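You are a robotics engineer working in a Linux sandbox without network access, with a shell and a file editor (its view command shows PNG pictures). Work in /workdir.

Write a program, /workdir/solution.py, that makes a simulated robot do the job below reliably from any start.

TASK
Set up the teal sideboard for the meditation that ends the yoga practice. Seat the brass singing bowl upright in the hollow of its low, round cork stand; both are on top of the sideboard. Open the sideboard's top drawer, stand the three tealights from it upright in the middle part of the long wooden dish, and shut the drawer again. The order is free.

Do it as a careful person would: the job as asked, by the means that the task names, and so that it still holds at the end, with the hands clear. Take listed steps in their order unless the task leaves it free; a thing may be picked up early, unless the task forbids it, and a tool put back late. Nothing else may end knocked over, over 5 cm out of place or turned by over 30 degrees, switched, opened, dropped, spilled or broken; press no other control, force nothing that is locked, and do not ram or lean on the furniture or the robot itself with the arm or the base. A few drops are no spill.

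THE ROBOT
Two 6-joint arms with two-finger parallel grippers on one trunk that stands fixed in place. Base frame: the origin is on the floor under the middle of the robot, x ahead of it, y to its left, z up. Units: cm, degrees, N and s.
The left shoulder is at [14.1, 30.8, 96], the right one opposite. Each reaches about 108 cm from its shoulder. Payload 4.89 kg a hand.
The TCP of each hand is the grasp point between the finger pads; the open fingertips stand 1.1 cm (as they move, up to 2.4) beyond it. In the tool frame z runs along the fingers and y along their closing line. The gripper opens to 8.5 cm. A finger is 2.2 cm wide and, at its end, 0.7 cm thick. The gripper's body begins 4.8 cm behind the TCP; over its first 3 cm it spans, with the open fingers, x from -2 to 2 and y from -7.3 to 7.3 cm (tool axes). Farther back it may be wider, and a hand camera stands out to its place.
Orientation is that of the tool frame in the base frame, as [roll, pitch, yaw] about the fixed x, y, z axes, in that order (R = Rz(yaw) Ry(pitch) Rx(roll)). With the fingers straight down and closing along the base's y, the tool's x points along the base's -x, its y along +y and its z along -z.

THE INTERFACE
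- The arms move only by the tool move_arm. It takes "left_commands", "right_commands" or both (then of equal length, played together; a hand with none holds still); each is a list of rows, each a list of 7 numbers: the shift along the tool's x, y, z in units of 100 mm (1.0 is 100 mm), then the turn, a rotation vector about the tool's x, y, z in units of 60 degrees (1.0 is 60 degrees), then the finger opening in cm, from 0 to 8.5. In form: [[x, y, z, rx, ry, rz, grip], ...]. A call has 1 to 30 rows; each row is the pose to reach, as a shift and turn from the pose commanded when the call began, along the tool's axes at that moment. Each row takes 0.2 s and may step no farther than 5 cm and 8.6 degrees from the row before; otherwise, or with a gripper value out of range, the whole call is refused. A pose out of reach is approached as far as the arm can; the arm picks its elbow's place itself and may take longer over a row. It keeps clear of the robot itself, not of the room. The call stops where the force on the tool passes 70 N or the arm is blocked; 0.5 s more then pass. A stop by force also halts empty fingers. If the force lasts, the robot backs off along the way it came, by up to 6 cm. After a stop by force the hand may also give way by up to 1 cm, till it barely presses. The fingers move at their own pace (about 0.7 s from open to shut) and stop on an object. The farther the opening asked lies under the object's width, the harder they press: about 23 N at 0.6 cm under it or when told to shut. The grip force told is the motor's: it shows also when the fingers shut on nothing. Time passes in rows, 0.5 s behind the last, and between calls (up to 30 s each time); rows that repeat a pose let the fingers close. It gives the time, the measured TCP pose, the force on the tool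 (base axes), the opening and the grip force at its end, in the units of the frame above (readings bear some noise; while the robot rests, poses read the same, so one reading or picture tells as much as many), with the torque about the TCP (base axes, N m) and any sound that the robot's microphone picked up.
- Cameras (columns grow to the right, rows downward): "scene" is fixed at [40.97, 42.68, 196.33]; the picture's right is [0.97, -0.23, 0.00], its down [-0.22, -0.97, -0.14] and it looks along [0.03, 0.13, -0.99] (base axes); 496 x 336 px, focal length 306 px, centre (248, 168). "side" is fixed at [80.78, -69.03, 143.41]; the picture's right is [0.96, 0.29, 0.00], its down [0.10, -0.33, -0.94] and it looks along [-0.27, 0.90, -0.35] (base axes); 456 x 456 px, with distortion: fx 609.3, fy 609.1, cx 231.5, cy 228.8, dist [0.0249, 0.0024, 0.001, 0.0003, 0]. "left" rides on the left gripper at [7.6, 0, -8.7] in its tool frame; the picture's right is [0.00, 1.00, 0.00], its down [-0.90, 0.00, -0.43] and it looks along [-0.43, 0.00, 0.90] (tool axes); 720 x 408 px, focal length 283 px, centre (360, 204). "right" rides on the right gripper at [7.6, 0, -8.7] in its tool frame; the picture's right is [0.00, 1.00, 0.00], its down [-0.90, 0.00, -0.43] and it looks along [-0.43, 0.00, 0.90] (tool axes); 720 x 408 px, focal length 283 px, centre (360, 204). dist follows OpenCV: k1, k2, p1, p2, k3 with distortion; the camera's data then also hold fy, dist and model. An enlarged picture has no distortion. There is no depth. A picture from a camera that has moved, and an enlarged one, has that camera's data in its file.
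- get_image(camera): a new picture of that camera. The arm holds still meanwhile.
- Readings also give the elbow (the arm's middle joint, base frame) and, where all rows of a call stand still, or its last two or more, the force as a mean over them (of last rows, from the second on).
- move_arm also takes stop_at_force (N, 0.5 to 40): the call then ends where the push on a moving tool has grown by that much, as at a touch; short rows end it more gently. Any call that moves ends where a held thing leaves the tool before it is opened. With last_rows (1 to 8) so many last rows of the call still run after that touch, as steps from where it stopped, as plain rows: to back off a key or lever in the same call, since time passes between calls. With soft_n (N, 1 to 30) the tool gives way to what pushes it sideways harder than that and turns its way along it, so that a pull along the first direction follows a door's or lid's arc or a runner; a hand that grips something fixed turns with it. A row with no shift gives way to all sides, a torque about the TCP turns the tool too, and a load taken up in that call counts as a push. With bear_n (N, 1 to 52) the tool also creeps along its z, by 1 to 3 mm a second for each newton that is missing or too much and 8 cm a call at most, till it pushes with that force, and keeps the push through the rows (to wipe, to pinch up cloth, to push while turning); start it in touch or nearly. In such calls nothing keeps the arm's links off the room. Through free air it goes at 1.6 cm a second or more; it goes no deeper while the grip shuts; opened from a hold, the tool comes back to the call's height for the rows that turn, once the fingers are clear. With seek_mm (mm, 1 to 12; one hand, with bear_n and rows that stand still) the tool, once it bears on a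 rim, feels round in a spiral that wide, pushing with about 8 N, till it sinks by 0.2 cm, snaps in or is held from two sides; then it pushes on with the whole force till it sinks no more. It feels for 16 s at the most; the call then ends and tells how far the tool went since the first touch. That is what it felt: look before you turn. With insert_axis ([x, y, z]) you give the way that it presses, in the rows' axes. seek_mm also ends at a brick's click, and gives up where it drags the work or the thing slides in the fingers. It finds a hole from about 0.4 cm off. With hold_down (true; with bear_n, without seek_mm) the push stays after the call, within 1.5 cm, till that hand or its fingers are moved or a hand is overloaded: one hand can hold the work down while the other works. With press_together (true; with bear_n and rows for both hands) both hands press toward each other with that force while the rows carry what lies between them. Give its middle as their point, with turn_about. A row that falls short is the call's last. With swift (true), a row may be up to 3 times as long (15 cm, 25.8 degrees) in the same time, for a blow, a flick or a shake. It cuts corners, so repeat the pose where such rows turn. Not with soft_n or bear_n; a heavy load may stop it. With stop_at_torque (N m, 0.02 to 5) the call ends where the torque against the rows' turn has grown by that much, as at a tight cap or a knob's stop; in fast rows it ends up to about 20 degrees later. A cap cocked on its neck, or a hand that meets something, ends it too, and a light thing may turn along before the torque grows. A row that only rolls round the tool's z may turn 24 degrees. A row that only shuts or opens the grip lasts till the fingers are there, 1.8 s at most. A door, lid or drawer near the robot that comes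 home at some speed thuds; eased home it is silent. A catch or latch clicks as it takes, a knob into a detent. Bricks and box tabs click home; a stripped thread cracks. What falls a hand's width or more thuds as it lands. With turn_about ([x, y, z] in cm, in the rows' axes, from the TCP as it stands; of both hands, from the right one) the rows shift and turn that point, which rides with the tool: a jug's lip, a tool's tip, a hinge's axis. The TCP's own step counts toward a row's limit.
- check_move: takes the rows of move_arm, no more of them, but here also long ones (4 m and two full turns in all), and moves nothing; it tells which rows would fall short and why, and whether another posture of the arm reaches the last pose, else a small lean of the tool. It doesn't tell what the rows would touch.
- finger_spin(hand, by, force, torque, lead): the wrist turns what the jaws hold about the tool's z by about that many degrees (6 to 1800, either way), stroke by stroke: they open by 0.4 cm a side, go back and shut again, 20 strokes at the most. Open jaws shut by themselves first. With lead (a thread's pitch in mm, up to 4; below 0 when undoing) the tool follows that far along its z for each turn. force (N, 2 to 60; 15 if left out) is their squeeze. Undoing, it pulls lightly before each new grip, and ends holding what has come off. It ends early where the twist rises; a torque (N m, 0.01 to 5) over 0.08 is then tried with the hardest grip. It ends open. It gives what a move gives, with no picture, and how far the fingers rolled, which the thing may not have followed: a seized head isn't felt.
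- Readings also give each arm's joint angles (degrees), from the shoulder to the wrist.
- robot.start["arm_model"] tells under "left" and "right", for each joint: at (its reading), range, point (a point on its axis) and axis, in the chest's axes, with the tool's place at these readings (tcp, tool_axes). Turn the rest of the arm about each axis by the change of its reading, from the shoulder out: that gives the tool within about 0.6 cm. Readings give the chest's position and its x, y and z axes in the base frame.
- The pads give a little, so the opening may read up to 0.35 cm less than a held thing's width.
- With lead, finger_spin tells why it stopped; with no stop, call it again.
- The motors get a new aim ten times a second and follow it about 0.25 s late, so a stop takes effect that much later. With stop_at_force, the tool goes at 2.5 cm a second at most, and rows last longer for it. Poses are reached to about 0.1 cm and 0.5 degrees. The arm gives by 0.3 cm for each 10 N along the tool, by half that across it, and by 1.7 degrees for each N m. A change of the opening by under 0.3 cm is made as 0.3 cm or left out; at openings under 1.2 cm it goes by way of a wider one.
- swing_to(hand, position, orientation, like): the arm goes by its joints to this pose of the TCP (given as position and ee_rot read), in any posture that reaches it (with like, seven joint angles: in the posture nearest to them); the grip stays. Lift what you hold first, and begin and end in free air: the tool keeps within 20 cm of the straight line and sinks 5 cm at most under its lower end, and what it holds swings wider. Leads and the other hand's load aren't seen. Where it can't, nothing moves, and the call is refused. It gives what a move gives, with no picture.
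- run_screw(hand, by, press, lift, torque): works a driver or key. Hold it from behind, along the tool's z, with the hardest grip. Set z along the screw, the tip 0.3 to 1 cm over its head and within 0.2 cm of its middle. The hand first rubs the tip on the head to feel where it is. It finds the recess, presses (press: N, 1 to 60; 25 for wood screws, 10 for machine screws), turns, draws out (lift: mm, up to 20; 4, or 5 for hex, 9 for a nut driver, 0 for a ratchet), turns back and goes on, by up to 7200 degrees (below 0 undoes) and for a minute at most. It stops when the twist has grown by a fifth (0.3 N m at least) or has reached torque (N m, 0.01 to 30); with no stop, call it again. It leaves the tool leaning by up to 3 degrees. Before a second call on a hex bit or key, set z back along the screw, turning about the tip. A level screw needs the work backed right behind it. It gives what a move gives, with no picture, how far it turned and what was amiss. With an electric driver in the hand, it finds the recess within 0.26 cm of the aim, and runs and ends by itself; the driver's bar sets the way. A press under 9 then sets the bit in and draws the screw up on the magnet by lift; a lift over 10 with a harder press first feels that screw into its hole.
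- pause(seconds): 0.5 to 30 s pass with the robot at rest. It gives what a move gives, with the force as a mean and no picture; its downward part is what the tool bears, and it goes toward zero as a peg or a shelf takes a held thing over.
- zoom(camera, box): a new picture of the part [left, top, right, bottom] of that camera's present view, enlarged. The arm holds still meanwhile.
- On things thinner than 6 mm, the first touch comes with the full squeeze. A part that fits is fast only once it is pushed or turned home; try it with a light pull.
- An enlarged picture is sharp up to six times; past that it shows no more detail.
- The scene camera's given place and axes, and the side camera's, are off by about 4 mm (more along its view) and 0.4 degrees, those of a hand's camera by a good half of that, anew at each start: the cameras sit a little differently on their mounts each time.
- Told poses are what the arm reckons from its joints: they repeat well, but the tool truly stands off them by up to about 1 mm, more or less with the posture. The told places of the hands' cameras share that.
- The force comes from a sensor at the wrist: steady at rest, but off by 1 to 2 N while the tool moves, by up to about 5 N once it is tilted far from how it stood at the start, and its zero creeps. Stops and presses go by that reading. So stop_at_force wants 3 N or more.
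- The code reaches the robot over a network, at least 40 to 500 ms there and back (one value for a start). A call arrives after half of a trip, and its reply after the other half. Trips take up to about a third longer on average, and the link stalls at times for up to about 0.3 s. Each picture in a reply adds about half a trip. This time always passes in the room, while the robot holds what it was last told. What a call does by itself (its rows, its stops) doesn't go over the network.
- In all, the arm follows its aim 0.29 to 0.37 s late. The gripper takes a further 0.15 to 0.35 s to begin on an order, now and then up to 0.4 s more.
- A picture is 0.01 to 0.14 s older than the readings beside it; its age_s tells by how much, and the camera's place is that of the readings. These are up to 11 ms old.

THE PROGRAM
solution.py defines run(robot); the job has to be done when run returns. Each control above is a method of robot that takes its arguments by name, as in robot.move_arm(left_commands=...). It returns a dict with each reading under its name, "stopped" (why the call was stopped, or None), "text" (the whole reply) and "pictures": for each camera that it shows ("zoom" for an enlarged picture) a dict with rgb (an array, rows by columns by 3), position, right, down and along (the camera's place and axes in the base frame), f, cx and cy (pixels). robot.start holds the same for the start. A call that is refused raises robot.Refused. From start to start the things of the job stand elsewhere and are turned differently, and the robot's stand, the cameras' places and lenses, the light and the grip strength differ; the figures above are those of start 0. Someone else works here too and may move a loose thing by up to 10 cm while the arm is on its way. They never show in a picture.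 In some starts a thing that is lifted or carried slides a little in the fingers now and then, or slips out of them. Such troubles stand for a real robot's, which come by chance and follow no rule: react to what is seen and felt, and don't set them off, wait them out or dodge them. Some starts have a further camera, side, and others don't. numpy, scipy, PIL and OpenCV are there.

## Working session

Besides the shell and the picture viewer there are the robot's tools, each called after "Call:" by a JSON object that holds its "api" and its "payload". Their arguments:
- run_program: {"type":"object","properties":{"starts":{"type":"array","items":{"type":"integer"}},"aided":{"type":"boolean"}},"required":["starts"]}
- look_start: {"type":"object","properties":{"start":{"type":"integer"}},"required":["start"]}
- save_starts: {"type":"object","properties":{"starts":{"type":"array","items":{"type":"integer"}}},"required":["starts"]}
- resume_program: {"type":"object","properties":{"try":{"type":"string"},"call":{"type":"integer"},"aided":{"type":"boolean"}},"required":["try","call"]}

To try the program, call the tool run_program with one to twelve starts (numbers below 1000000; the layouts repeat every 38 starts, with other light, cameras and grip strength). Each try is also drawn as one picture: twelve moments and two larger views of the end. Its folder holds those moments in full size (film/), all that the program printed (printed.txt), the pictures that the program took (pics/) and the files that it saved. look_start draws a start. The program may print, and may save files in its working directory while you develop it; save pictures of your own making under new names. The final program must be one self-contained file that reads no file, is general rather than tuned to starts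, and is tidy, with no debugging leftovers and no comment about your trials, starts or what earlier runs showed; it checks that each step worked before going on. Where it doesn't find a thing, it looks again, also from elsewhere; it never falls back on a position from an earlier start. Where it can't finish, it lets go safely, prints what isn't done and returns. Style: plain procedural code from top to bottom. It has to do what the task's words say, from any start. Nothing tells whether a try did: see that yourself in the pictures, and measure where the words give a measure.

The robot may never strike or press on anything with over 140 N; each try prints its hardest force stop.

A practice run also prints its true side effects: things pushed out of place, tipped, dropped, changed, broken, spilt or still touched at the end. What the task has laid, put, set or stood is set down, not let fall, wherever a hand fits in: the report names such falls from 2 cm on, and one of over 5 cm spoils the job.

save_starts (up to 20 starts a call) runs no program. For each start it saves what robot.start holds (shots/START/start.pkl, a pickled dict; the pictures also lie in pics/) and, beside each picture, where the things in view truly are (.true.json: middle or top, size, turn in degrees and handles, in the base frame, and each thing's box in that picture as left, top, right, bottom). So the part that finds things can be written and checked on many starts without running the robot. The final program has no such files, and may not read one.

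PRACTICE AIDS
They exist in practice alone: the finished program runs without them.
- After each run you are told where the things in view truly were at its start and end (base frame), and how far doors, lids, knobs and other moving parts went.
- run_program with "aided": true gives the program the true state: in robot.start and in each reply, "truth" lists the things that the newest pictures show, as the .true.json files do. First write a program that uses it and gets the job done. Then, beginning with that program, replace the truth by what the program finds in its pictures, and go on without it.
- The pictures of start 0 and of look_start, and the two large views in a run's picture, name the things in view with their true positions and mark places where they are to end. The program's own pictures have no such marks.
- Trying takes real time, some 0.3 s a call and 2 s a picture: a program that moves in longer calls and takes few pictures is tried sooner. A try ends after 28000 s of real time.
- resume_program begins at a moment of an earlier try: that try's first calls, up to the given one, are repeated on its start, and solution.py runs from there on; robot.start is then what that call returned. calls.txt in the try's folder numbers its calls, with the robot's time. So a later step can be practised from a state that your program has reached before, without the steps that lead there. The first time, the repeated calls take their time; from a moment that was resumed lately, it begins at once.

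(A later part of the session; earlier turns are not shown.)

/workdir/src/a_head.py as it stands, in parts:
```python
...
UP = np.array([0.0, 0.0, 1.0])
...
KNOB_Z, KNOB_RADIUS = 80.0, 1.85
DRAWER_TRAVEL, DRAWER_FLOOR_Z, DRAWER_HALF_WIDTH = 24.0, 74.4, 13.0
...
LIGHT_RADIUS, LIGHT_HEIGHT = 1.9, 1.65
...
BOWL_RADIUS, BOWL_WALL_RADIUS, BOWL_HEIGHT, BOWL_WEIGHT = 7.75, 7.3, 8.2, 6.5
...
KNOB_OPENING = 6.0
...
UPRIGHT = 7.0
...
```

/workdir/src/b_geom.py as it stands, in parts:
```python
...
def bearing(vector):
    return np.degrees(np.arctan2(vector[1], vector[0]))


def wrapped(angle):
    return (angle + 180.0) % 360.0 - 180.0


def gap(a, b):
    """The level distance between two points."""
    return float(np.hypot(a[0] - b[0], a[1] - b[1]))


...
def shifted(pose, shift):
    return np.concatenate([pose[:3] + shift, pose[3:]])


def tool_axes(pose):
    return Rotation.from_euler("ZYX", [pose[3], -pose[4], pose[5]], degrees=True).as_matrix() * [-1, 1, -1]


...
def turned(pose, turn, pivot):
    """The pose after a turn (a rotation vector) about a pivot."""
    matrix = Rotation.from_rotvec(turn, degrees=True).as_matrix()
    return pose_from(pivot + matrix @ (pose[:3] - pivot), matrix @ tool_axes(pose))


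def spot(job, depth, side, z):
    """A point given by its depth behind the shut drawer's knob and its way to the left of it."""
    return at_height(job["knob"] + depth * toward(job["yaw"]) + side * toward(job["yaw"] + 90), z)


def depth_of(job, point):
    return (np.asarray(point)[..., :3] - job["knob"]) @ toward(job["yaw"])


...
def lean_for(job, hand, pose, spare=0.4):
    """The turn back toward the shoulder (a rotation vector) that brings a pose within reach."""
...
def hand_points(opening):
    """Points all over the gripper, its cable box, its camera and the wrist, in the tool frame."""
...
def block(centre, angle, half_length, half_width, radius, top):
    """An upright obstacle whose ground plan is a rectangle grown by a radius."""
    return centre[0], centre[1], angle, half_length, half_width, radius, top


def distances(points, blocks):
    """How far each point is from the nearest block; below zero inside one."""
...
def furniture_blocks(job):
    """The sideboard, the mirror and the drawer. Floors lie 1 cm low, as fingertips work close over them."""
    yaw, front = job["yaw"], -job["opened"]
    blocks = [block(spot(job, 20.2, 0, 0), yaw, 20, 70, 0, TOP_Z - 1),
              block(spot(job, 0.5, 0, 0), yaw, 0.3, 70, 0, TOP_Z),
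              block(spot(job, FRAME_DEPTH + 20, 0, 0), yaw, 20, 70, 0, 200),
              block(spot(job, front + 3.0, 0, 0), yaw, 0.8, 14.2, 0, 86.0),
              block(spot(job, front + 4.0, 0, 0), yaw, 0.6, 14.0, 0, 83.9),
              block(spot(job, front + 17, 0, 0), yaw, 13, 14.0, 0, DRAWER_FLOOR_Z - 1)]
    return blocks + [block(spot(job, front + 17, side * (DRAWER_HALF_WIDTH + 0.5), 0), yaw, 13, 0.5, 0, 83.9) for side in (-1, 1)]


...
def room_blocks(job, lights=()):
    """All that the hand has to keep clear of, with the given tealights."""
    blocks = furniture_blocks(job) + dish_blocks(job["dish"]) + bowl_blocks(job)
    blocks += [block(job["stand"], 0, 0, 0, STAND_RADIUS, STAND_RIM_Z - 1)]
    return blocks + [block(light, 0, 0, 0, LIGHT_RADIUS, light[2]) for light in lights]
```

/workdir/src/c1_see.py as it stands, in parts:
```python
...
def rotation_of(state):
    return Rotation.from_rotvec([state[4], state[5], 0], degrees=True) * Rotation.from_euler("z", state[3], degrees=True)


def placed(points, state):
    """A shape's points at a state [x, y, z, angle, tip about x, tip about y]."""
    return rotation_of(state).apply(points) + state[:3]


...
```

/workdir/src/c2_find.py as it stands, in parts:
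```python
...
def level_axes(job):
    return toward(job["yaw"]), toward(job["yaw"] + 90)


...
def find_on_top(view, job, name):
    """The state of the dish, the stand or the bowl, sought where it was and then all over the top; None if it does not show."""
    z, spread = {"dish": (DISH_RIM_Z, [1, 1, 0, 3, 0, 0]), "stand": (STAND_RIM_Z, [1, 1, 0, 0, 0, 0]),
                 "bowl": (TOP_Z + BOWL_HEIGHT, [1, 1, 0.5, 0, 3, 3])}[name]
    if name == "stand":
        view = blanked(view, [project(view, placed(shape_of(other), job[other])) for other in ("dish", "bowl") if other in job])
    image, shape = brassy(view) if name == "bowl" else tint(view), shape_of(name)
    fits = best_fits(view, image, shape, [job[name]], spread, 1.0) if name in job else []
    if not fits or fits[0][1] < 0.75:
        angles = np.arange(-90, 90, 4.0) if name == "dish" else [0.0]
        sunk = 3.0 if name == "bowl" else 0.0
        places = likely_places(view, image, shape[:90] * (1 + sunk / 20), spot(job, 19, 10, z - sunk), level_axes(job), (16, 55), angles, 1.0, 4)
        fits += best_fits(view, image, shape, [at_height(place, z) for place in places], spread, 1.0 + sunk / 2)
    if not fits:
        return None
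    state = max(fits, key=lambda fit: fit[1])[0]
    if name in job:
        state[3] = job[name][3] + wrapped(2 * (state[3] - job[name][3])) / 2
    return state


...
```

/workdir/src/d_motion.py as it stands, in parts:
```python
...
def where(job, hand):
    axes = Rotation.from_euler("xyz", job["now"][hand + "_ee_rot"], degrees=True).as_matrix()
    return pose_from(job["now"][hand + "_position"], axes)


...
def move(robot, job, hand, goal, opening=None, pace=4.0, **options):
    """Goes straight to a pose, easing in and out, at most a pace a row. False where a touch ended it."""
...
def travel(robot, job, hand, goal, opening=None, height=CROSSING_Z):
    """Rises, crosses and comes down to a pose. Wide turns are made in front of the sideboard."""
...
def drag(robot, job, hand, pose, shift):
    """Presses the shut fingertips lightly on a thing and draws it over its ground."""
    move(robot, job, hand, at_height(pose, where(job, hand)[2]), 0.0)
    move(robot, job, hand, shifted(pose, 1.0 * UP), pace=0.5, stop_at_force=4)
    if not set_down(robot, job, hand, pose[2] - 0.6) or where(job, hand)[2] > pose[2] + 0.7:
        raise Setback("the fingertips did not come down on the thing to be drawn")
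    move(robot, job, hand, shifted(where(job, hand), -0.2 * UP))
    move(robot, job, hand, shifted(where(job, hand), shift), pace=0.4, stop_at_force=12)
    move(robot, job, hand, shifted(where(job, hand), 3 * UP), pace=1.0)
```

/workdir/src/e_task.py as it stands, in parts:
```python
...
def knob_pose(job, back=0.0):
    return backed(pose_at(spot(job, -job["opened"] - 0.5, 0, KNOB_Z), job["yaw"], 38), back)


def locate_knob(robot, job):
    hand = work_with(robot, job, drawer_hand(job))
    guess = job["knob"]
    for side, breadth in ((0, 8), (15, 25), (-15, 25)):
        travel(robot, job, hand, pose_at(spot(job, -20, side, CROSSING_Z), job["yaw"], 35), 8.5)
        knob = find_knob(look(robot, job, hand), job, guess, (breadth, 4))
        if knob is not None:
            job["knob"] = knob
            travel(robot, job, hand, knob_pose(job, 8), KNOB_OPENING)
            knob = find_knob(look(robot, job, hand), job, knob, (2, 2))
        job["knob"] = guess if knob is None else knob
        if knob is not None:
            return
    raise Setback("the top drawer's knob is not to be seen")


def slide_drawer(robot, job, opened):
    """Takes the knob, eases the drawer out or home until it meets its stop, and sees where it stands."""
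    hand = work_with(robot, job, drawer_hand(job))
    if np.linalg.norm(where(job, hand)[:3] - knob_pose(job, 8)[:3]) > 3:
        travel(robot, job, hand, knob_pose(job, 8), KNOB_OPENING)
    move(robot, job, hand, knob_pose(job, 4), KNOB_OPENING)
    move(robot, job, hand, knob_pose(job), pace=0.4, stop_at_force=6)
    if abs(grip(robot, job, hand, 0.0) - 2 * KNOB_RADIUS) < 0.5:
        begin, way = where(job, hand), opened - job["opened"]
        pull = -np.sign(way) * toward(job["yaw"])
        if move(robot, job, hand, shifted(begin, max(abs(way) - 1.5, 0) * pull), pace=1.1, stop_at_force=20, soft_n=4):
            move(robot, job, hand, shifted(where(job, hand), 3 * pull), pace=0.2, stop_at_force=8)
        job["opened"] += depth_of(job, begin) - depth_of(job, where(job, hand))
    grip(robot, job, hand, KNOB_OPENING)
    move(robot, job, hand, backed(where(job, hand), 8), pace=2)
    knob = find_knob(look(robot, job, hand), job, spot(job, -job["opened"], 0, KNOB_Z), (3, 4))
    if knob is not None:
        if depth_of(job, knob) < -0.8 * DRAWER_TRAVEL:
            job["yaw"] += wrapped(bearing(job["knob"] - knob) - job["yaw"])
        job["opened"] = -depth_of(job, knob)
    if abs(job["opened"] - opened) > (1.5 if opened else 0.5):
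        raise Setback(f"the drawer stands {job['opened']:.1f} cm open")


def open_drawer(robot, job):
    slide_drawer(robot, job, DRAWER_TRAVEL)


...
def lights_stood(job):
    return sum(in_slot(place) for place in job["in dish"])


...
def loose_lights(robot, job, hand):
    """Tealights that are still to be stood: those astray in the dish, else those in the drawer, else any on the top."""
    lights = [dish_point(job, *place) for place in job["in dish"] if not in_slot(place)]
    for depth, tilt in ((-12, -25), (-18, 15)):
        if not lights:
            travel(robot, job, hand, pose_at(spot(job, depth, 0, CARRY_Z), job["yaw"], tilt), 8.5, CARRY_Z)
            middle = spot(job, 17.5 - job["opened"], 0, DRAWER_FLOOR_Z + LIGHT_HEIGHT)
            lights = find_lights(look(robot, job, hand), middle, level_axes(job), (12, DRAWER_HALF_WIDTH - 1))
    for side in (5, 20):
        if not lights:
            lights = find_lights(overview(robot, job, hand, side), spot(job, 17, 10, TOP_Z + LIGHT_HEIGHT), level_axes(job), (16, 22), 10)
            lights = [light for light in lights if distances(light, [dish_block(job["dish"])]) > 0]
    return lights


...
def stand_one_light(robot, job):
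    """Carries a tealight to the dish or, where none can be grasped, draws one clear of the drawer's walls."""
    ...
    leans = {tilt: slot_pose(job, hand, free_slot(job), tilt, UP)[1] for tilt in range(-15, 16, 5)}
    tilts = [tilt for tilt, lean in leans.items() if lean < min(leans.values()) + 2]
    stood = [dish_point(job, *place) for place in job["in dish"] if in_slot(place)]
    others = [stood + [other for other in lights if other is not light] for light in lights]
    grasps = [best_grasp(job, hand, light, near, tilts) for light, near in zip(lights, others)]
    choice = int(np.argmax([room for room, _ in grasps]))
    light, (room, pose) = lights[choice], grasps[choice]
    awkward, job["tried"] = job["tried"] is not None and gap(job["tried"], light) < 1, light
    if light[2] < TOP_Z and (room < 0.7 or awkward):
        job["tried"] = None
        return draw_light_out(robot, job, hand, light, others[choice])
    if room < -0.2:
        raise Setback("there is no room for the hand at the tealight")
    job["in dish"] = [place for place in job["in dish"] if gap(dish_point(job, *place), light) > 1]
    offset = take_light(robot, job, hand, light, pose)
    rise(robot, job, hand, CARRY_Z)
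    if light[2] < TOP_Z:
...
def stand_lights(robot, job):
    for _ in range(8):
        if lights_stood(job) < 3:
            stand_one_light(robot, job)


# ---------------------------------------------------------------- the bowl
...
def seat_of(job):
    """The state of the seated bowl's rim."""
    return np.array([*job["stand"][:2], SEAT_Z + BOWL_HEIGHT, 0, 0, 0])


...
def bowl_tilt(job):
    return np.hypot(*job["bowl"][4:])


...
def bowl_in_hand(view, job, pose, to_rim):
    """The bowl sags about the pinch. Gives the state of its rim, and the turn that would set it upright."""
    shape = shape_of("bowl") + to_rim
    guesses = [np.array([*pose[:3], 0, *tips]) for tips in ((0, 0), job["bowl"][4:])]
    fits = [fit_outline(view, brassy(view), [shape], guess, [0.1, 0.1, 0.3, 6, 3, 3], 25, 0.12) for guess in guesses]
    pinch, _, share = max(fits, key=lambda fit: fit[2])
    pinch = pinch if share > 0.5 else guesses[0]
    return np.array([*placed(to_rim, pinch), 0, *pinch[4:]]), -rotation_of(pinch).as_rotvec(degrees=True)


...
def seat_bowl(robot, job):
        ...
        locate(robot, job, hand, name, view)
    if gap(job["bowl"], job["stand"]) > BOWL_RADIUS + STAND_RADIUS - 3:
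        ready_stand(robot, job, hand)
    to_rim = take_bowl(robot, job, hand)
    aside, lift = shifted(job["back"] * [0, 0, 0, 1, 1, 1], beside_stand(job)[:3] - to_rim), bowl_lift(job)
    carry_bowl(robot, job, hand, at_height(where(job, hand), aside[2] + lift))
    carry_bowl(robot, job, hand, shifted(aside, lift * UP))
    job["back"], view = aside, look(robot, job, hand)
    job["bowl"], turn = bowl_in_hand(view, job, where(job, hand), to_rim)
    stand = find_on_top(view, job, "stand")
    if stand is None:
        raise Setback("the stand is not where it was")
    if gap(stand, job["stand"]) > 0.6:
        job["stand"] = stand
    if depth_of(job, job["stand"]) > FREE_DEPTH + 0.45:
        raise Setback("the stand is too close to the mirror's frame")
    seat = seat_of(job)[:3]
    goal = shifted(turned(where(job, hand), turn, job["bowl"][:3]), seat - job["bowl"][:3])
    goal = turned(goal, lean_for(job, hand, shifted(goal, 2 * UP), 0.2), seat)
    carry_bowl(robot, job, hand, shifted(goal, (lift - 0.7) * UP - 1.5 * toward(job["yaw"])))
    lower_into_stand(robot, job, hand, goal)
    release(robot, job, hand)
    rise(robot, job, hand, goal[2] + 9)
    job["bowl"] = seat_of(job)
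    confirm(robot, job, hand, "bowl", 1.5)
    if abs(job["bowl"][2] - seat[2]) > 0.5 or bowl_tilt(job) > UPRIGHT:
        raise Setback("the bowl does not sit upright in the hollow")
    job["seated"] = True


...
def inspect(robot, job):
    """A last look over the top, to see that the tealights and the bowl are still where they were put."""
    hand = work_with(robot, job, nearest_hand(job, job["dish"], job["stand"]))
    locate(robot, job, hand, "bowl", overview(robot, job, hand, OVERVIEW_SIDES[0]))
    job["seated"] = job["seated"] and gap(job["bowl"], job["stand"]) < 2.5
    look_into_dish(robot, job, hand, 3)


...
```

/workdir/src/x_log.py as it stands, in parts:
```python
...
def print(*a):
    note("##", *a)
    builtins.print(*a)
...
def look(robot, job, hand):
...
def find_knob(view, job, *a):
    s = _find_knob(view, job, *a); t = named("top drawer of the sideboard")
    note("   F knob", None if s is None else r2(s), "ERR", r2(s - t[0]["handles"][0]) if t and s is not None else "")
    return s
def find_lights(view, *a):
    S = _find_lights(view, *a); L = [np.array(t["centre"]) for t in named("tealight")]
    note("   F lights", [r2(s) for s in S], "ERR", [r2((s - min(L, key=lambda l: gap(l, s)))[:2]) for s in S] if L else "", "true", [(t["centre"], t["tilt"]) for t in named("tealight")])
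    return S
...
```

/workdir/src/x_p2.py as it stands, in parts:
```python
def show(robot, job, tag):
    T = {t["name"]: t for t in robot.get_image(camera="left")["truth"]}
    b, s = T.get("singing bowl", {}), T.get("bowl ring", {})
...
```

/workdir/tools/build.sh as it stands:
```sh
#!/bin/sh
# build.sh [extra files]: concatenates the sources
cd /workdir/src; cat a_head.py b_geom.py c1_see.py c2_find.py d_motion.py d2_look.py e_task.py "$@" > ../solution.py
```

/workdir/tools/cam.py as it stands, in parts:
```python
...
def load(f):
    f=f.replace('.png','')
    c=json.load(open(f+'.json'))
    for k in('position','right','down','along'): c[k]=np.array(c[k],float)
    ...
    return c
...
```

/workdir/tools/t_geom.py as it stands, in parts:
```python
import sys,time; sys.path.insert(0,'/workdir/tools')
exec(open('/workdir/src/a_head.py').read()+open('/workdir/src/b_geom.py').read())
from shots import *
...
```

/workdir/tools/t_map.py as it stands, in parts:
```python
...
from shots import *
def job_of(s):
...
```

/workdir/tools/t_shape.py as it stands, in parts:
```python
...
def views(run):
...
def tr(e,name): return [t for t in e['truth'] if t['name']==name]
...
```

View /tmp/a.png

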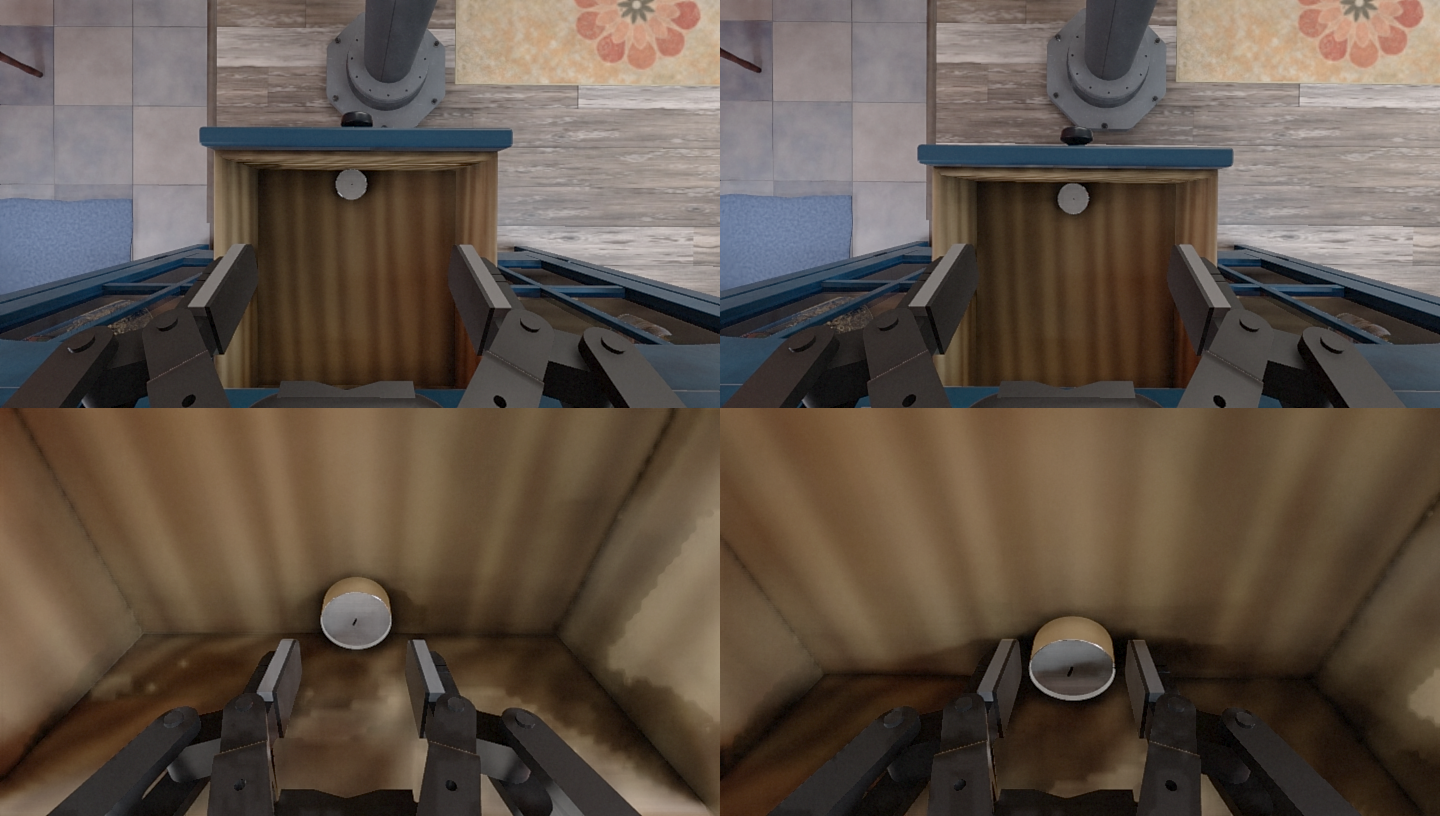

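```bash
cd /workdir; cat > /tmp/t.py <<'E'
import sys; sys.path.insert(0,'/workdir/tools')
exec(open('/workdir/tools/t_map.py').read().split("def row")[0])
job=job_of(3); job['opened']=22.0
pose=np.array([49.47,-10.43,77.2,180,9.8,0]); P=hand_points(5.0)
d=distances(pose[:3]+P@tool_axes(pose).T,room_blocks(job))
for i in np.argsort(d)[:12]: print(P[i].round(1),d[i].round(2),(pose[:3]+tool_axes(pose)@P[i]).round(1))
print(job['knob'])
E
python3 /tmp/t.py; ls runs/024_start3/film; ls start0/pics; grep -rn "cable" old/* tools/* 2>/dev/null | head -5
```

```text
[-5.6 -1.7 -7.8] -0.16 [45.3 -8.7 85.8]
[-5.6 -0.6 -7.8] -0.16 [45.3 -9.9 85.8]
[-5.6  0.6 -7.8] -0.16 [ 45.3 -11.   85.8]
[-5.6  1.7 -7.8] -0.16 [ 45.3 -12.1  85.8]
[-4.5  1.7 -7.8] 0.36 [ 46.4 -12.1  85.7]
[-4.5 -1.7 -7.8] 0.36 [46.4 -8.7 85.7]
[-4.5  0.6 -7.8] 0.36 [ 46.4 -11.   85.7]
[-4.5 -0.6 -7.8] 0.36 [46.4 -9.9 85.7]
[-4.5 -1.7 -8.9] 0.92 [46.6 -8.7 86.7]
[-4.5  1.7 -8.9] 0.92 [ 46.6 -12.1  86.7]
[-4.5  0.6 -8.9] 0.92 [ 46.6 -11.   86.7]
[-4.5 -0.6 -8.9] 0.92 [46.6 -9.9 86.7]
[ 64.2 -10.   80. ]
00_0s.png
01_21s.png
02_44s.png
03_76s.png
04_102s.png
05_139s.png
06_168s.png
07_210s.png
08_266s.png
09_333s.png
10_392s.png
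11_461s.png
000_left.json
000_left.png
000_right.json
000_right.png
000_scene.json
000_scene.png
000_side.json
000_side.png
old/b_geom.py:135:    """Points all over the gripper, its cable box, its camera and the wrist, in the tool frame."""
```

```bash
cd /workdir; cat >> src/c2_find.py <<'E'


def find_opening(view, job):
    """How far the drawer stands open, by its teal front as seen from above; None if that does not show."""
    front = np.array(list(product((2.2, 3.8), (-14.2, 14.2), (83.9, 86.0))))
    guesses = [np.array([*spot(job, shift - job["opened"], 0, 0), job["yaw"], 0, 0]) for shift in (0, 1.5, 3, 4.5)]
    fits = [fit_outline(view, -view["warmth"], [front], guess, [0.7, 0.7, 0, 0, 0, 0], 10, 0.12) for guess in guesses]
    state, _, share = max(fits, key=lambda fit: fit[2])
    return -depth_of(job, state) if share > 0.55 else None
E
cat > tools/t_open.py <<'E'
import sys; sys.path.insert(0,'/workdir/tools')
exec(open('/workdir/tools/t_shape.py').read().split('\nif __name')[0].split('def true_frame')[0])
_f=fit_outline; S=[]
def fit_outline(*a):
    r=_f(*a); S.append(round(r[2],2)); return r
for run in sys.argv[1:]:
    for e,v in views(run):
        if e['tag'].startswith('loose_lights'):
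            job=e['job']; S.clear(); o=find_opening(v,job); t=tr(e,'top drawer of the sideboard')[0]
            print(run,o and round(o,2),round(-depth_of(job,t['handles'][0]),2),S)
E
python3 tools/t_open.py runs/024_start[0123] runs/021_start7
```

```text
runs/024_start0 23.74 23.9 [np.float64(0.91), np.float64(0.37), np.float64(0.19), np.float64(0.19)]
runs/024_start0 23.72 23.9 [np.float64(0.94), np.float64(0.33), np.float64(0.12), np.float64(0.12)]
runs/024_start0 23.67 23.9 [np.float64(0.93), np.float64(0.35), np.float64(0.12), np.float64(0.12)]
runs/024_start0 23.68 23.9 [np.float64(0.94), np.float64(0.38), np.float64(0.15), np.float64(0.15)]
runs/024_start0 23.62 23.76 [np.float64(0.96), np.float64(0.37), 0.0, 0.0]
runs/024_start1 23.58 23.73 [np.float64(0.94), np.float64(0.23), np.float64(0.14), np.float64(0.22)]
runs/024_start1 23.54 23.73 [np.float64(0.94), 0.0, np.float64(0.2), np.float64(0.21)]
runs/024_start1 23.51 23.73 [np.float64(0.94), np.float64(0.95), np.float64(0.17), np.float64(0.22)]
runs/024_start1 23.47 23.73 [np.float64(0.94), np.float64(0.94), np.float64(0.14), np.float64(0.22)]
runs/024_start2 23.44 23.65 [np.float64(0.93), np.float64(0.93), 0.0, np.float64(0.23)]
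runs/024_start2 23.43 23.65 [np.float64(0.92), np.float64(0.92), 0.0, np.float64(0.18)]
runs/024_start2 23.42 23.65 [np.float64(0.91), np.float64(0.91), 0.0, np.float64(0.19)]
runs/024_start2 23.26 23.45 [np.float64(0.94), np.float64(0.94), np.float64(0.24), np.float64(0.23)]
runs/024_start3 24.06 24.16 [np.float64(0.94), np.float64(0.29), np.float64(0.2), np.float64(0.2)]
runs/024_start3 24.1 24.16 [np.float64(0.93), np.float64(0.33), np.float64(0.23), np.float64(0.23)]
runs/024_start3 23.99 24.06 [np.float64(0.95), np.float64(0.16), np.float64(0.16), np.float64(0.22)]
runs/024_start3 23.96 24.06 [np.float64(0.94), np.float64(0.25), np.float64(0.13), np.float64(0.21)]
runs/024_start3 22.11 22.16 [0.0, np.float64(0.96), 0.0, np.float64(0.25)]
runs/021_start7 23.77 23.91 [np.float64(0.95), np.float64(0.37), np.float64(0.3), np.float64(0.17)]
runs/021_start7 23.78 23.91 [np.float64(0.94), np.float64(0.41), np.float64(0.16), np.float64(0.14)]
runs/021_start7 23.77 23.91 [np.float64(0.94), np.float64(0.41), np.float64(0.31), np.float64(0.15)]
```

```bash
cd /workdir; python3 - <<'E'
def edit(f,*pairs):
    s=open(f).read()
    for a,b in pairs:
        assert s.count(a)==1,(f,a,s.count(a)); s=s.replace(a,b)
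    open(f,'w').write(s)
edit('src/c2_find.py',("(2.2, 3.8), (-14.2","(2.35, 3.95), (-14.2"),
 ('''angles = np.arange(-90, 90, 4.0) if name == "dish" else [0.0]''','''angles = np.arange(-90, 90, 4.0) if name == "dish" else [-job["yaw"]]'''))
edit('src/b_geom.py',("block(spot(job, front + 3.0, 0, 0), yaw, 0.8, 14.2, 0, 86.0)","block(spot(job, front + 3.15, 0, 0), yaw, 0.8, 14.2, 0, 86.0)"))
edit('src/d_motion.py',("move(robot, job, hand, shifted(where(job, hand), -0.2 * UP))","move(robot, job, hand, shifted(where(job, hand), -0.13 * UP))"))
edit('src/e_task.py',
('''def slide_drawer(robot, job, opened):''','''def look_at_knob(robot, job, hand):
    """Notes how far the drawer stands open. The way that its knob has come also tells the sideboard's yaw."""
    knob = find_knob(look(robot, job, hand), job, spot(job, -job["opened"], 0, KNOB_Z), (3, 4))
    if knob is not None:
        if depth_of(job, knob) < -0.8 * DRAWER_TRAVEL:
            job["yaw"] += wrapped(bearing(job["knob"] - knob) - job["yaw"])
        job["opened"] = -depth_of(job, knob)


def slide_drawer(robot, job, opened):'''),
('''        travel(robot, job, hand, knob_pose(job, 8), KNOB_OPENING)
    move(robot, job, hand, knob_pose(job, 4), KNOB_OPENING)''','''        travel(robot, job, hand, knob_pose(job, 8), KNOB_OPENING)
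        look_at_knob(robot, job, hand)
    move(robot, job, hand, knob_pose(job, 4), KNOB_OPENING)'''),
('''    knob = find_knob(look(robot, job, hand), job, spot(job, -job["opened"], 0, KNOB_Z), (3, 4))
    if knob is not None:
        if depth_of(job, knob) < -0.8 * DRAWER_TRAVEL:
            job["yaw"] += wrapped(bearing(job["knob"] - knob) - job["yaw"])
        job["opened"] = -depth_of(job, knob)
    if abs(''','''    look_at_knob(robot, job, hand)
    if abs('''),
('''            middle = spot(job, 17.5 - job["opened"], 0, DRAWER_FLOOR_Z + LIGHT_HEIGHT)
            lights = find_lights(look(robot, job, hand), middle, level_axes(job), (12, DRAWER_HALF_WIDTH - 1))''',
'''            view = look(robot, job, hand)
            job["opened"] = find_opening(view, job) or job["opened"]
            middle = spot(job, 17.5 - job["opened"], 0, DRAWER_FLOOR_Z + LIGHT_HEIGHT)
            lights = find_lights(view, middle, level_axes(job), (12, DRAWER_HALF_WIDTH - 1))'''),
('''    for _ in range(8):
        if lights_stood(job) < 3:
            stand_one_light(robot, job)''','''    for _ in range(8):
        if lights_stood(job) < 3:
            if job["opened"] < DRAWER_TRAVEL - 2.5:
                open_drawer(robot, job)
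            stand_one_light(robot, job)'''),
("(room < 0.7 or awkward)","(room < 0.5 or awkward)"),
('''    """The bowl sags about the pinch. Gives the state of its rim, and the turn that would set it upright."""''',
 '''    """The bowl sags about the pinch. Gives the state of its rim, and its turn since it stood upright."""'''),
('''    return np.array([*placed(to_rim, pinch), 0, *pinch[4:]]), -rotation_of(pinch).as_rotvec(degrees=True)''',
 '''    return np.array([*placed(to_rim, pinch), 0, *pinch[4:]]), rotation_of(pinch).as_rotvec(degrees=True)'''),
('''    seat = seat_of(job)[:3]
    goal = shifted(turned(where(job, hand), turn, job["bowl"][:3]), seat - job["bowl"][:3])
    goal = turned(goal, lean_for(job, hand, shifted(goal, 2 * UP), 0.2), seat)
''','''    seat = seat_of(job)
    middle, seat_middle = (placed(-BOWL_HEIGHT / 2 * UP, rim) for rim in (job["bowl"], seat))
    goal = shifted(turned(where(job, hand), -sag * (bowl_tilt(job) > UPRIGHT - 1), middle), seat_middle - middle)
    goal = turned(goal, lean_for(job, hand, shifted(goal, 2 * UP), 0.2), seat_middle)
'''),
('job["bowl"], turn = bowl_in_hand','job["bowl"], sag = bowl_in_hand'),
('''    job["bowl"] = seat_of(job)
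    confirm''','''    job["bowl"] = seat
    confirm'''),
('gap(job["bowl"], job["stand"]) < 2.5','gap(job["bowl"], job["stand"]) < 3.0'),
("[0.1, 0.1, 0.3, 6, 3, 3]","[0.1, 0.1, 0.2, 6, 3, 3]"),
)
E
cat > tools/edit.py <<'E'
def edit(f,*pairs):
    f='/workdir/src/'+f; s=open(f).read()
    for a,b in pairs:
        assert s.count(a)==1,(f,a,s.count(a)); s=s.replace(a,b)
    open(f,'w').write(s)
E
cat > tools/summ.py <<'E'
"""summ.py runs...: final truth figures and setbacks of aided runs"""
import sys,pickle,re,numpy as np
for run in sys.argv[1:]:
    L=pickle.load(open(run+'/log.pkl','rb')); tr=open(run+'/trace.txt').read()
    last={}
    for e in L:
        for t in e['truth']: last[t['name']]=t
    b,s,d=last.get('singing bowl'),last.get('bowl ring'),last.get('long dish')
    ls=[t for t in L[-1]['truth'] if t['name']=='tealight']
    a=np.radians(d['yaw']); ax=np.array([[np.cos(a),np.sin(a)],[-np.sin(a),np.cos(a)]])
    seat=re.findall(r'look confirm/seat_bowl\n   F bowl \[(.*?)\]',tr)
    first=re.search(r'look loose_lights.*\n   F lights.*true (.*)',tr); job=[e for e in L if e['tag'].startswith('loose')][0]['job']; y=np.radians(job['yaw'])
    print(run.split('/')[-1],'bowl',np.round(np.array(b['centre'][:2])-s['top'][:2],1),b['centre'][2],b['tilt'],'seen',[[round(float(x),1) for x in np.array(q.split(','))[[2,4,5]]] for q in seat],
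      'lights',[(*np.round(ax@(np.array(t['centre'][:2])-d['top'][:2]),1).tolist(),t['tilt']) for t in ls],'drags',len(re.findall(r"w 0.0 \{'stop_at_force': 12\}",tr)),
      'from',[np.round(np.array([[np.cos(y),np.sin(y)],[-np.sin(y),np.cos(y)]])@(np.array(c[:2])-job['knob'][:2])+[24,0]).astype(int).tolist() for c,_ in eval(first.group(1))])
E
tools/build.sh x_log.py; python3 tools/summ.py runs/024_start[0123]
```

```text
024_start0 bowl [-19.5   8.4] 94.7 0 seen [] lights [(5.8, -0.0, 0), (-6.1, -0.1, 0), (-0.0, -0.1, 0)] drags 3 from [[11, 10], [8, -1], [7, -10]]
024_start1 bowl [0. 0.] 95.6 1 seen [[99.8, -0.0, 2.8]] lights [(6.2, -0.1, 0), (-5.9, -0.1, 0), (0.3, -0.0, 0)] drags 2 from [[12, 10], [9, 2], [9, -10]]
024_start2 bowl [-0.1  0.1] 95.7 4 seen [[99.5, 1.2, 0.7]] lights [(-5.9, -0.1, 0), (6.0, -0.1, 0), (-0.1, 0.0, 0)] drags 2 from [[14, 10], [10, 1], [8, -9]]
024_start3 bowl [-0.1  0. ] 95.7 2 seen [[99.6, 0.5, 2.2]] lights [(-6.2, 0.0, 0), (-0.4, 0.0, 0), (5.9, -0.0, 0)] drags 3 from [[12, 6], [7, -1], [12, -9]]
```

Call:
{"api": "run_program", "payload": {"starts": [4,5,6,8,9,10,31,18], "aided": true}}

```text
start 4: the program ran to its end; ended at 417 s after 165 calls; force stops 0; side effects: none; picture: runs/025_start4/film.png
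truly, at the start (base frame, cm): singing bowl middle [91.4, 31.0, 94.7], turned 98.0 degrees; bowl ring top [93.2, 11.4, 91.3], turned 155.0 degrees; top drawer of the sideboard middle [78.1, -10.0, 78.3], slid to 0.0 (shut 0.0, open 24.0); long dish top [78.2, 0.5, 91.3], turned -90.0 degrees; lace runner middle [69.8, -12.3, 90.5], its own corners [[65.4, 41.9, 90.6], [64.9, -66.0, 90.6], [73.4, -66.5, 90.6], [73.8, 41.5, 90.6]], 100% lying open; round white shell middle [77.0, -34.8, 99.9], turned -165.0 degrees; candle glass middle [81.2, -24.2, 98.0], turned -90.0 degrees; pale blue candle middle [81.2, -24.2, 96.6], turned -90.0 degrees; small wooden plinth middle [77.5, -34.2, 93.6], turned -100.0 degrees; long wooden dish middle [78.2, 0.5, 93.0], turned -90.0 degrees
truly, at the end (base frame, cm): singing bowl middle [92.1, 11.6, 95.6], turned 102.0 degrees; bowl ring top [92.1, 11.6, 91.3], turned 154.0 degrees; top drawer of the sideboard middle [78.1, -10.0, 78.3], slid to 0.0 (shut 0.0, open 24.0); tealight middle [78.2, 0.7, 92.1], turned -117.0 degrees; long dish top [78.2, 0.5, 91.3], turned -90.0 degrees; tealight middle [78.0, -5.4, 92.1], turned -4.0 degrees; tealight middle [78.2, 6.5, 92.1], turned 116.0 degrees; white conch shell middle [77.7, -55.3, 96.8], turned -145.0 degrees; ink flower tile middle [81.6, 49.5, 98.7], turned -122.0 degrees
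truly, parts that move: top drawer of the sideboard slides from 0 (shut) to 240 (open) mm: 0 at the start, 0 to 240 on the way, 0 at the end; second drawer of the sideboard slides from 0 (shut) to 240 (open) mm: 0 at the start, 0 to 0 on the way, 0 at the end; middle drawer of the sideboard slides from 0 (shut) to 240 (open) mm: 0 at the start, 0 to 0 on the way, 0 at the end; left glass door of the sideboard turns from 0 (shut) to 105 (open) degrees: 0 at the start, 0 to 0 on the way, 0 at the end

start 5: the program ran to its end; ended at 373 s after 161 calls; force stops 0; side effects: none; picture: runs/025_start5/film.png
truly, at the start (base frame, cm): singing bowl middle [91.8, 31.2, 94.7], turned 177.0 degrees; bowl ring top [93.1, 12.0, 91.3], turned -132.0 degrees; top drawer of the sideboard middle [78.1, -10.0, 78.3], slid to 0.0 (shut 0.0, open 24.0); long dish top [78.2, 0.5, 91.3], turned -90.0 degrees; round white shell middle [77.0, -34.8, 99.9], turned -165.0 degrees; candle glass middle [81.2, -24.2, 98.0], turned -90.0 degrees; pale blue candle middle [81.2, -24.2, 96.6], turned -90.0 degrees; small wooden plinth middle [77.5, -34.2, 93.6], turned -100.0 degrees; lace runner middle [69.8, -12.3, 90.5], its own corners [[65.4, 41.9, 90.6], [64.9, -66.0, 90.6], [73.4, -66.5, 90.6], [73.8, 41.5, 90.6]], 100% lying open; sailboat picture in the dark frame middle [93.5, -42.0, 107.8], turned -97.0 degrees; white conch shell middle [77.7, -55.3, 96.8], turned -145.0 degrees; long wooden dish middle [78.2, 0.5, 93.0], turned -90.0 degrees; ink flower tile middle [81.6, 49.5, 98.7], turned -122.0 degrees
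truly, at the end (base frame, cm): singing bowl middle [92.1, 12.1, 95.6], turned -177.0 degrees; bowl ring top [92.1, 12.1, 91.3], turned -132.0 degrees; top drawer of the sideboard middle [78.1, -10.0, 78.3], slid to -0.0 (shut 0.0, open 24.0); tealight middle [78.0, 0.5, 92.1], turned 156.0 degrees; long dish top [78.2, 0.5, 91.3], turned -90.0 degrees; tealight middle [77.9, -5.4, 92.1], turned -81.0 degrees; tealight middle [78.1, 6.5, 92.1], turned 9.0 degrees; white conch shell middle [77.7, -55.3, 96.8], turned -145.0 degrees; ink flower tile middle [81.6, 49.5, 98.7], turned -122.0 degrees
truly, parts that move: top drawer of the sideboard slides from 0 (shut) to 240 (open) mm: 0 at the start, 0 to 240 on the way, -0 at the end; second drawer of the sideboard slides from 0 (shut) to 240 (open) mm: 0 at the start, 0 to 0 on the way, 0 at the end; middle drawer of the sideboard slides from 0 (shut) to 240 (open) mm: 0 at the start, 0 to 0 on the way, 0 at the end; right glass door of the sideboard turns from 0 (shut) to 105 (open) degrees: 0 at the start, 0 to 0 on the way, 0 at the end; left glass door of the sideboard turns from 0 (shut) to 105 (open) degrees: 0 at the start, 0 to 0 on the way, 0 at the end

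start 6: the program ran to its end; ended at 406 s after 157 calls; force stops 0; side effects: none; picture: runs/025_start6/film.png
truly, at the start (base frame, cm): singing bowl middle [87.1, 29.6, 94.7], turned 103.0 degrees; bowl ring top [89.2, 6.0, 91.3], turned 40.0 degrees; top drawer of the sideboard middle [73.1, -10.0, 78.3], slid to 0.0 (shut 0.0, open 24.0); long dish top [73.2, 0.5, 91.3], turned -90.0 degrees; lace runner middle [64.8, -12.3, 90.5], its own corners [[60.4, 42.0, 90.6], [59.9, -66.0, 90.6], [68.4, -66.5, 90.6], [68.8, 41.5, 90.6]], 100% lying open; round white shell middle [72.0, -34.8, 99.9], turned -165.0 degrees; candle glass middle [76.2, -24.2, 98.0], turned -90.0 degrees; pale blue candle middle [76.2, -24.2, 96.6], turned -90.0 degrees; long wooden dish middle [73.2, 0.5, 93.0], turned -90.0 degrees; small wooden plinth middle [72.5, -34.2, 93.6], turned -100.0 degrees
truly, at the end (base frame, cm): singing bowl middle [87.2, 6.1, 95.7], turned 106.0 degrees; bowl ring top [87.2, 6.1, 91.3], turned 40.0 degrees; top drawer of the sideboard middle [73.1, -10.0, 78.3], slid to 0.0 (shut 0.0, open 24.0); tealight middle [73.1, -5.4, 92.1], turned 153.0 degrees; long dish top [73.2, 0.5, 91.3], turned -90.0 degrees; tealight middle [73.1, 6.5, 92.1], turned 171.0 degrees; tealight middle [73.1, 0.5, 92.1], turned -32.0 degrees; white conch shell middle [72.7, -55.3, 96.8], turned -145.0 degrees; ink flower tile middle [76.6, 49.5, 98.7], turned -122.0 degrees; cork lid middle [87.5, 51.0, 126.6], turned -90.0 degrees; carved stopper middle [85.0, 80.0, 102.1], turned -90.0 degrees
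truly, parts that move: top drawer of the sideboard slides from 0 (shut) to 240 (open) mm: 0 at the start, 0 to 240 on the way, 0 at the end; second drawer of the sideboard slides from 0 (shut) to 240 (open) mm: 0 at the start, 0 to 0 on the way, 0 at the end; middle drawer of the sideboard slides from 0 (shut) to 240 (open) mm: 0 at the start, 0 to 0 on the way, 0 at the end; left glass door of the sideboard turns from 0 (shut) to 105 (open) degrees: 0 at the start, 0 to 0 on the way, 0 at the end; right glass door of the sideboard turns from 0 (shut) to 105 (open) degrees: 0 at the start, 0 to 0 on the way, 0 at the end

start 8: the program ran to its end; ended at 436 s after 166 calls; force stops 0; side effects: none; picture: runs/025_start8/film.png
truly, at the start (base frame, cm): singing bowl middle [80.8, 25.8, 94.7], turned -175.0 degrees; bowl ring top [89.5, 7.2, 91.3], turned -39.0 degrees; top drawer of the sideboard middle [73.1, -15.0, 78.3], slid to 0.0 (shut 0.0, open 24.0); long dish top [73.2, -4.5, 91.3], turned -90.0 degrees; lace runner middle [64.8, -17.3, 90.5], its own corners [[60.4, 37.0, 90.6], [59.9, -71.0, 90.6], [68.4, -71.5, 90.6], [68.8, 36.5, 90.6]], 100% lying open; round white shell middle [72.0, -39.8, 99.9], turned -165.0 degrees; candle glass middle [76.2, -29.2, 98.0], turned -90.0 degrees; pale blue candle middle [76.2, -29.2, 96.6], turned -90.0 degrees; long wooden dish middle [73.2, -4.5, 93.0], turned -90.0 degrees
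truly, at the end (base frame, cm): singing bowl middle [87.1, 7.3, 95.6], turned -171.0 degrees; bowl ring top [87.1, 7.3, 91.3], turned -39.0 degrees; top drawer of the sideboard middle [73.1, -15.0, 78.3], slid to 0.0 (shut 0.0, open 24.0); tealight middle [73.1, 1.5, 92.1], turned 156.0 degrees; long dish top [73.2, -4.5, 91.3], turned -90.0 degrees; tealight middle [73.0, -10.4, 92.1], turned 129.0 degrees; tealight middle [73.2, -4.5, 92.1], turned -146.0 degrees; white conch shell middle [72.7, -60.3, 96.8], turned -145.0 degrees; carved stopper middle [85.0, 75.0, 102.1], turned -90.0 degrees; ink flower tile middle [76.6, 44.5, 98.7], turned -122.0 degrees; cork lid middle [87.5, 46.0, 126.6], turned -90.0 degrees; round white shell middle [72.0, -39.8, 99.9], turned -165.0 degrees
truly, parts that move: top drawer of the sideboard slides from 0 (shut) to 240 (open) mm: 0 at the start, 0 to 240 on the way, 0 at the end; second drawer of the sideboard slides from 0 (shut) to 240 (open) mm: 0 at the start, 0 to 0 on the way, 0 at the end; middle drawer of the sideboard slides from 0 (shut) to 240 (open) mm: 0 at the start, 0 to 0 on the way, 0 at the end; left glass door of the sideboard turns from 0 (shut) to 105 (open) degrees: 0 at the start, 0 to 0 on the way, 0 at the end; right glass door of the sideboard turns from 0 (shut) to 105 (open) degrees: 0 at the start, 0 to 0 on the way, 0 at the end

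start 9: the program ran to its end; ended at 347 s after 147 calls; force stops 0; side effects: none; picture: runs/025_start9/film.png
truly, at the start (base frame, cm): singing bowl middle [89.1, 27.1, 94.7], turned 12.0 degrees; bowl ring top [90.9, -0.6, 91.3], turned 102.0 degrees; top drawer of the sideboard middle [73.1, -15.0, 78.3], slid to 0.0 (shut 0.0, open 24.0); long dish top [73.2, -4.5, 91.3], turned -90.0 degrees; round white shell middle [72.0, -39.8, 99.9], turned -165.0 degrees; lace runner middle [64.8, -17.3, 90.5], its own corners [[60.4, 36.9, 90.6], [59.9, -71.0, 90.6], [68.4, -71.5, 90.6], [68.8, 36.5, 90.6]], 100% lying open; candle glass middle [76.2, -29.2, 98.0], turned -90.0 degrees; pale blue candle middle [76.2, -29.2, 96.6], turned -90.0 degrees; small wooden plinth middle [72.5, -39.2, 93.6], turned -100.0 degrees; sailboat picture in the dark frame middle [88.5, -47.0, 107.8], turned -97.0 degrees; long wooden dish middle [73.2, -4.5, 93.0], turned -90.0 degrees
truly, at the end (base frame, cm): singing bowl middle [87.1, -0.6, 95.6], turned 16.0 degrees; bowl ring top [87.1, -0.6, 91.3], turned 102.0 degrees; top drawer of the sideboard middle [73.1, -15.0, 78.3], slid to 0.0 (shut 0.0, open 24.0); tealight middle [73.0, 1.5, 92.1], turned -27.0 degrees; long dish top [73.2, -4.5, 91.3], turned -90.0 degrees; tealight middle [73.1, -10.4, 92.1], turned -170.0 degrees; tealight middle [73.2, -4.4, 92.1], turned -23.0 degrees; white conch shell middle [72.7, -60.3, 96.8], turned -145.0 degrees; carved stopper middle [85.0, 75.0, 102.1], turned -90.0 degrees; ink flower tile middle [76.6, 44.5, 98.7], turned -122.0 degrees; cork lid middle [87.5, 46.0, 126.6], turned -90.0 degrees; round white shell middle [72.0, -39.8, 99.9], turned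 -165.0 degrees; blue speckled glass ball middle [87.5, 46.0, 133.9], turned -90.0 degrees
truly, parts that move: top drawer of the sideboard slides from 0 (shut) to 240 (open) mm: 0 at the start, 0 to 240 on the way, 0 at the end; second drawer of the sideboard slides from 0 (shut) to 240 (open) mm: 0 at the start, 0 to 0 on the way, 0 at the end; middle drawer of the sideboard slides from 0 (shut) to 240 (open) mm: 0 at the start, 0 to 0 on the way, 0 at the end; left glass door of the sideboard turns from 0 (shut) to 105 (open) degrees: 0 at the start, 0 to 0 on the way, 0 at the end; right glass door of the sideboard turns from 0 (shut) to 105 (open) degrees: 0 at the start, 0 to 0 on the way, 0 at the end

start 10: the program ran to its end; ended at 396 s after 160 calls; force stops 0; side effects: none; picture: runs/025_start10/film.png
truly, at the start (base frame, cm): singing bowl middle [98.6, 26.8, 94.7], turned -81.0 degrees; bowl ring top [98.1, 7.0, 91.3], turned 3.0 degrees; top drawer of the sideboard middle [83.1, -15.0, 78.3], slid to 0.0 (shut 0.0, open 24.0); long dish top [83.2, -4.5, 91.3], turned -90.0 degrees; round white shell middle [82.0, -39.8, 99.9], turned -165.0 degrees; lace runner middle [74.8, -17.3, 90.5], its own corners [[70.4, 36.9, 90.6], [69.9, -71.0, 90.6], [78.4, -71.5, 90.6], [78.8, 36.5, 90.6]], 100% lying open; candle glass middle [86.2, -29.2, 98.0], turned -90.0 degrees; pale blue candle middle [86.2, -29.2, 96.6], turned -90.0 degrees; small wooden plinth middle [82.5, -39.2, 93.6], turned -100.0 degrees; long wooden dish middle [83.2, -4.5, 93.0], turned -90.0 degrees; sailboat picture in the dark frame middle [98.5, -47.0, 107.8], turned -97.0 degrees
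truly, at the end (base frame, cm): singing bowl middle [96.9, 7.2, 95.7], turned -76.0 degrees; bowl ring top [96.9, 7.2, 91.3], turned 3.0 degrees; top drawer of the sideboard middle [83.1, -15.0, 78.3], slid to 0.0 (shut 0.0, open 24.0); tealight middle [83.1, -10.5, 92.1], turned 78.0 degrees; long dish top [83.2, -4.5, 91.3], turned -90.0 degrees; tealight middle [83.2, 1.5, 92.1], turned 153.0 degrees; tealight middle [83.2, -4.5, 92.1], turned 171.0 degrees
truly, parts that move: top drawer of the sideboard slides from 0 (shut) to 240 (open) mm: 0 at the start, 0 to 240 on the way, 0 at the end; second drawer of the sideboard slides from 0 (shut) to 240 (open) mm: 0 at the start, 0 to 0 on the way, 0 at the end; middle drawer of the sideboard slides from 0 (shut) to 240 (open) mm: 0 at the start, 0 to 0 on the way, 0 at the end; left glass door of the sideboard turns from 0 (shut) to 105 (open) degrees: 0 at the start, 0 to 0 on the way, 0 at the end; right glass door of the sideboard turns from 0 (shut) to 105 (open) degrees: 0 at the start, 0 to 0 on the way, 0 at the end

start 31: the program ran to its end; ended at 449 s after 179 calls; force stops 0; side effects: none; picture: runs/025_start31/film.png
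truly, at the start (base frame, cm): singing bowl middle [44.5, 81.3, 94.7], turned -45.0 degrees; bowl ring top [64.6, 75.9, 91.3], turned 96.0 degrees; top drawer of the sideboard middle [69.4, 48.2, 78.3], slid to 0.0 (shut 0.0, open 24.0); long dish top [62.0, 55.6, 91.3], turned -45.0 degrees; ink flower tile middle [29.8, 92.7, 98.7], turned -77.0 degrees; cork lid middle [36.4, 101.5, 126.6], turned -45.0 degrees; blue speckled glass ball middle [36.4, 101.5, 133.9], turned -45.0 degrees; tall glass jar middle [36.4, 101.5, 107.7], turned -45.0 degrees; carved stopper middle [14.1, 120.2, 102.1], turned -45.0 degrees
truly, at the end (base frame, cm): singing bowl middle [63.0, 74.5, 95.7], turned -39.0 degrees; bowl ring top [63.0, 74.6, 91.3], turned 95.0 degrees; top drawer of the sideboard middle [69.4, 48.2, 78.3], slid to -0.0 (shut 0.0, open 24.0); tealight middle [57.7, 60.0, 92.1], turned -63.0 degrees; long dish top [62.0, 55.6, 91.3], turned -45.0 degrees; tealight middle [66.0, 51.5, 92.1], turned -3.0 degrees; tealight middle [61.6, 55.8, 92.1], turned 86.0 degrees; long wooden dish middle [62.0, 55.6, 93.0], turned -45.0 degrees
truly, parts that move: top drawer of the sideboard slides from 0 (shut) to 240 (open) mm: 0 at the start, 0 to 240 on the way, -0 at the end; second drawer of the sideboard slides from 0 (shut) to 240 (open) mm: 0 at the start, 0 to 0 on the way, 0 at the end; middle drawer of the sideboard slides from 0 (shut) to 240 (open) mm: 0 at the start, 0 to 0 on the way, 0 at the end; left glass door of the sideboard turns from 0 (shut) to 105 (open) degrees: 0 at the start, 0 to 0 on the way, 0 at the end; right glass door of the sideboard turns from 0 (shut) to 105 (open) degrees: 0 at the start, 0 to 0 on the way, 0 at the end

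start 18: the program ran to its end; ended at 387 s after 160 calls; force stops 0; side effects: none; picture: runs/025_start18/film.png
truly, at the start (base frame, cm): singing bowl middle [92.4, 24.9, 94.7], turned -174.0 degrees; bowl ring top [98.3, 7.4, 91.3], turned -176.0 degrees; top drawer of the sideboard middle [83.1, -15.0, 78.3], slid to 0.0 (shut 0.0, open 24.0); long dish top [85.0, -7.6, 91.4], turned -1.0 degrees
truly, at the end (base frame, cm): singing bowl middle [96.9, 7.5, 95.6], turned -170.0 degrees; bowl ring top [96.9, 7.5, 91.3], turned -176.0 degrees; top drawer of the sideboard middle [83.1, -15.0, 78.3], slid to 0.0 (shut 0.0, open 24.0); tealight middle [90.8, -7.9, 92.2], turned 25.0 degrees; long dish top [85.0, -7.6, 91.3], turned -1.0 degrees; tealight middle [79.0, -7.6, 92.2], turned -122.0 degrees; tealight middle [84.7, -7.8, 92.2], turned -82.0 degrees
truly, parts that move: top drawer of the sideboard slides from 0 (shut) to 240 (open) mm: 0 at the start, 0 to 240 on the way, 0 at the end; second drawer of the sideboard slides from 0 (shut) to 240 (open) mm: 0 at the start, 0 to 0 on the way, 0 at the end; middle drawer of the sideboard slides from 0 (shut) to 240 (open) mm: 0 at the start, 0 to 0 on the way, 0 at the end; left glass door of the sideboard turns from 0 (shut) to 105 (open) degrees: 0 at the start, 0 to 0 on the way, 0 at the end; right glass door of the sideboard turns from 0 (shut) to 105 (open) degrees: 0 at the start, 0 to 0 on the way, 0 at the end
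```

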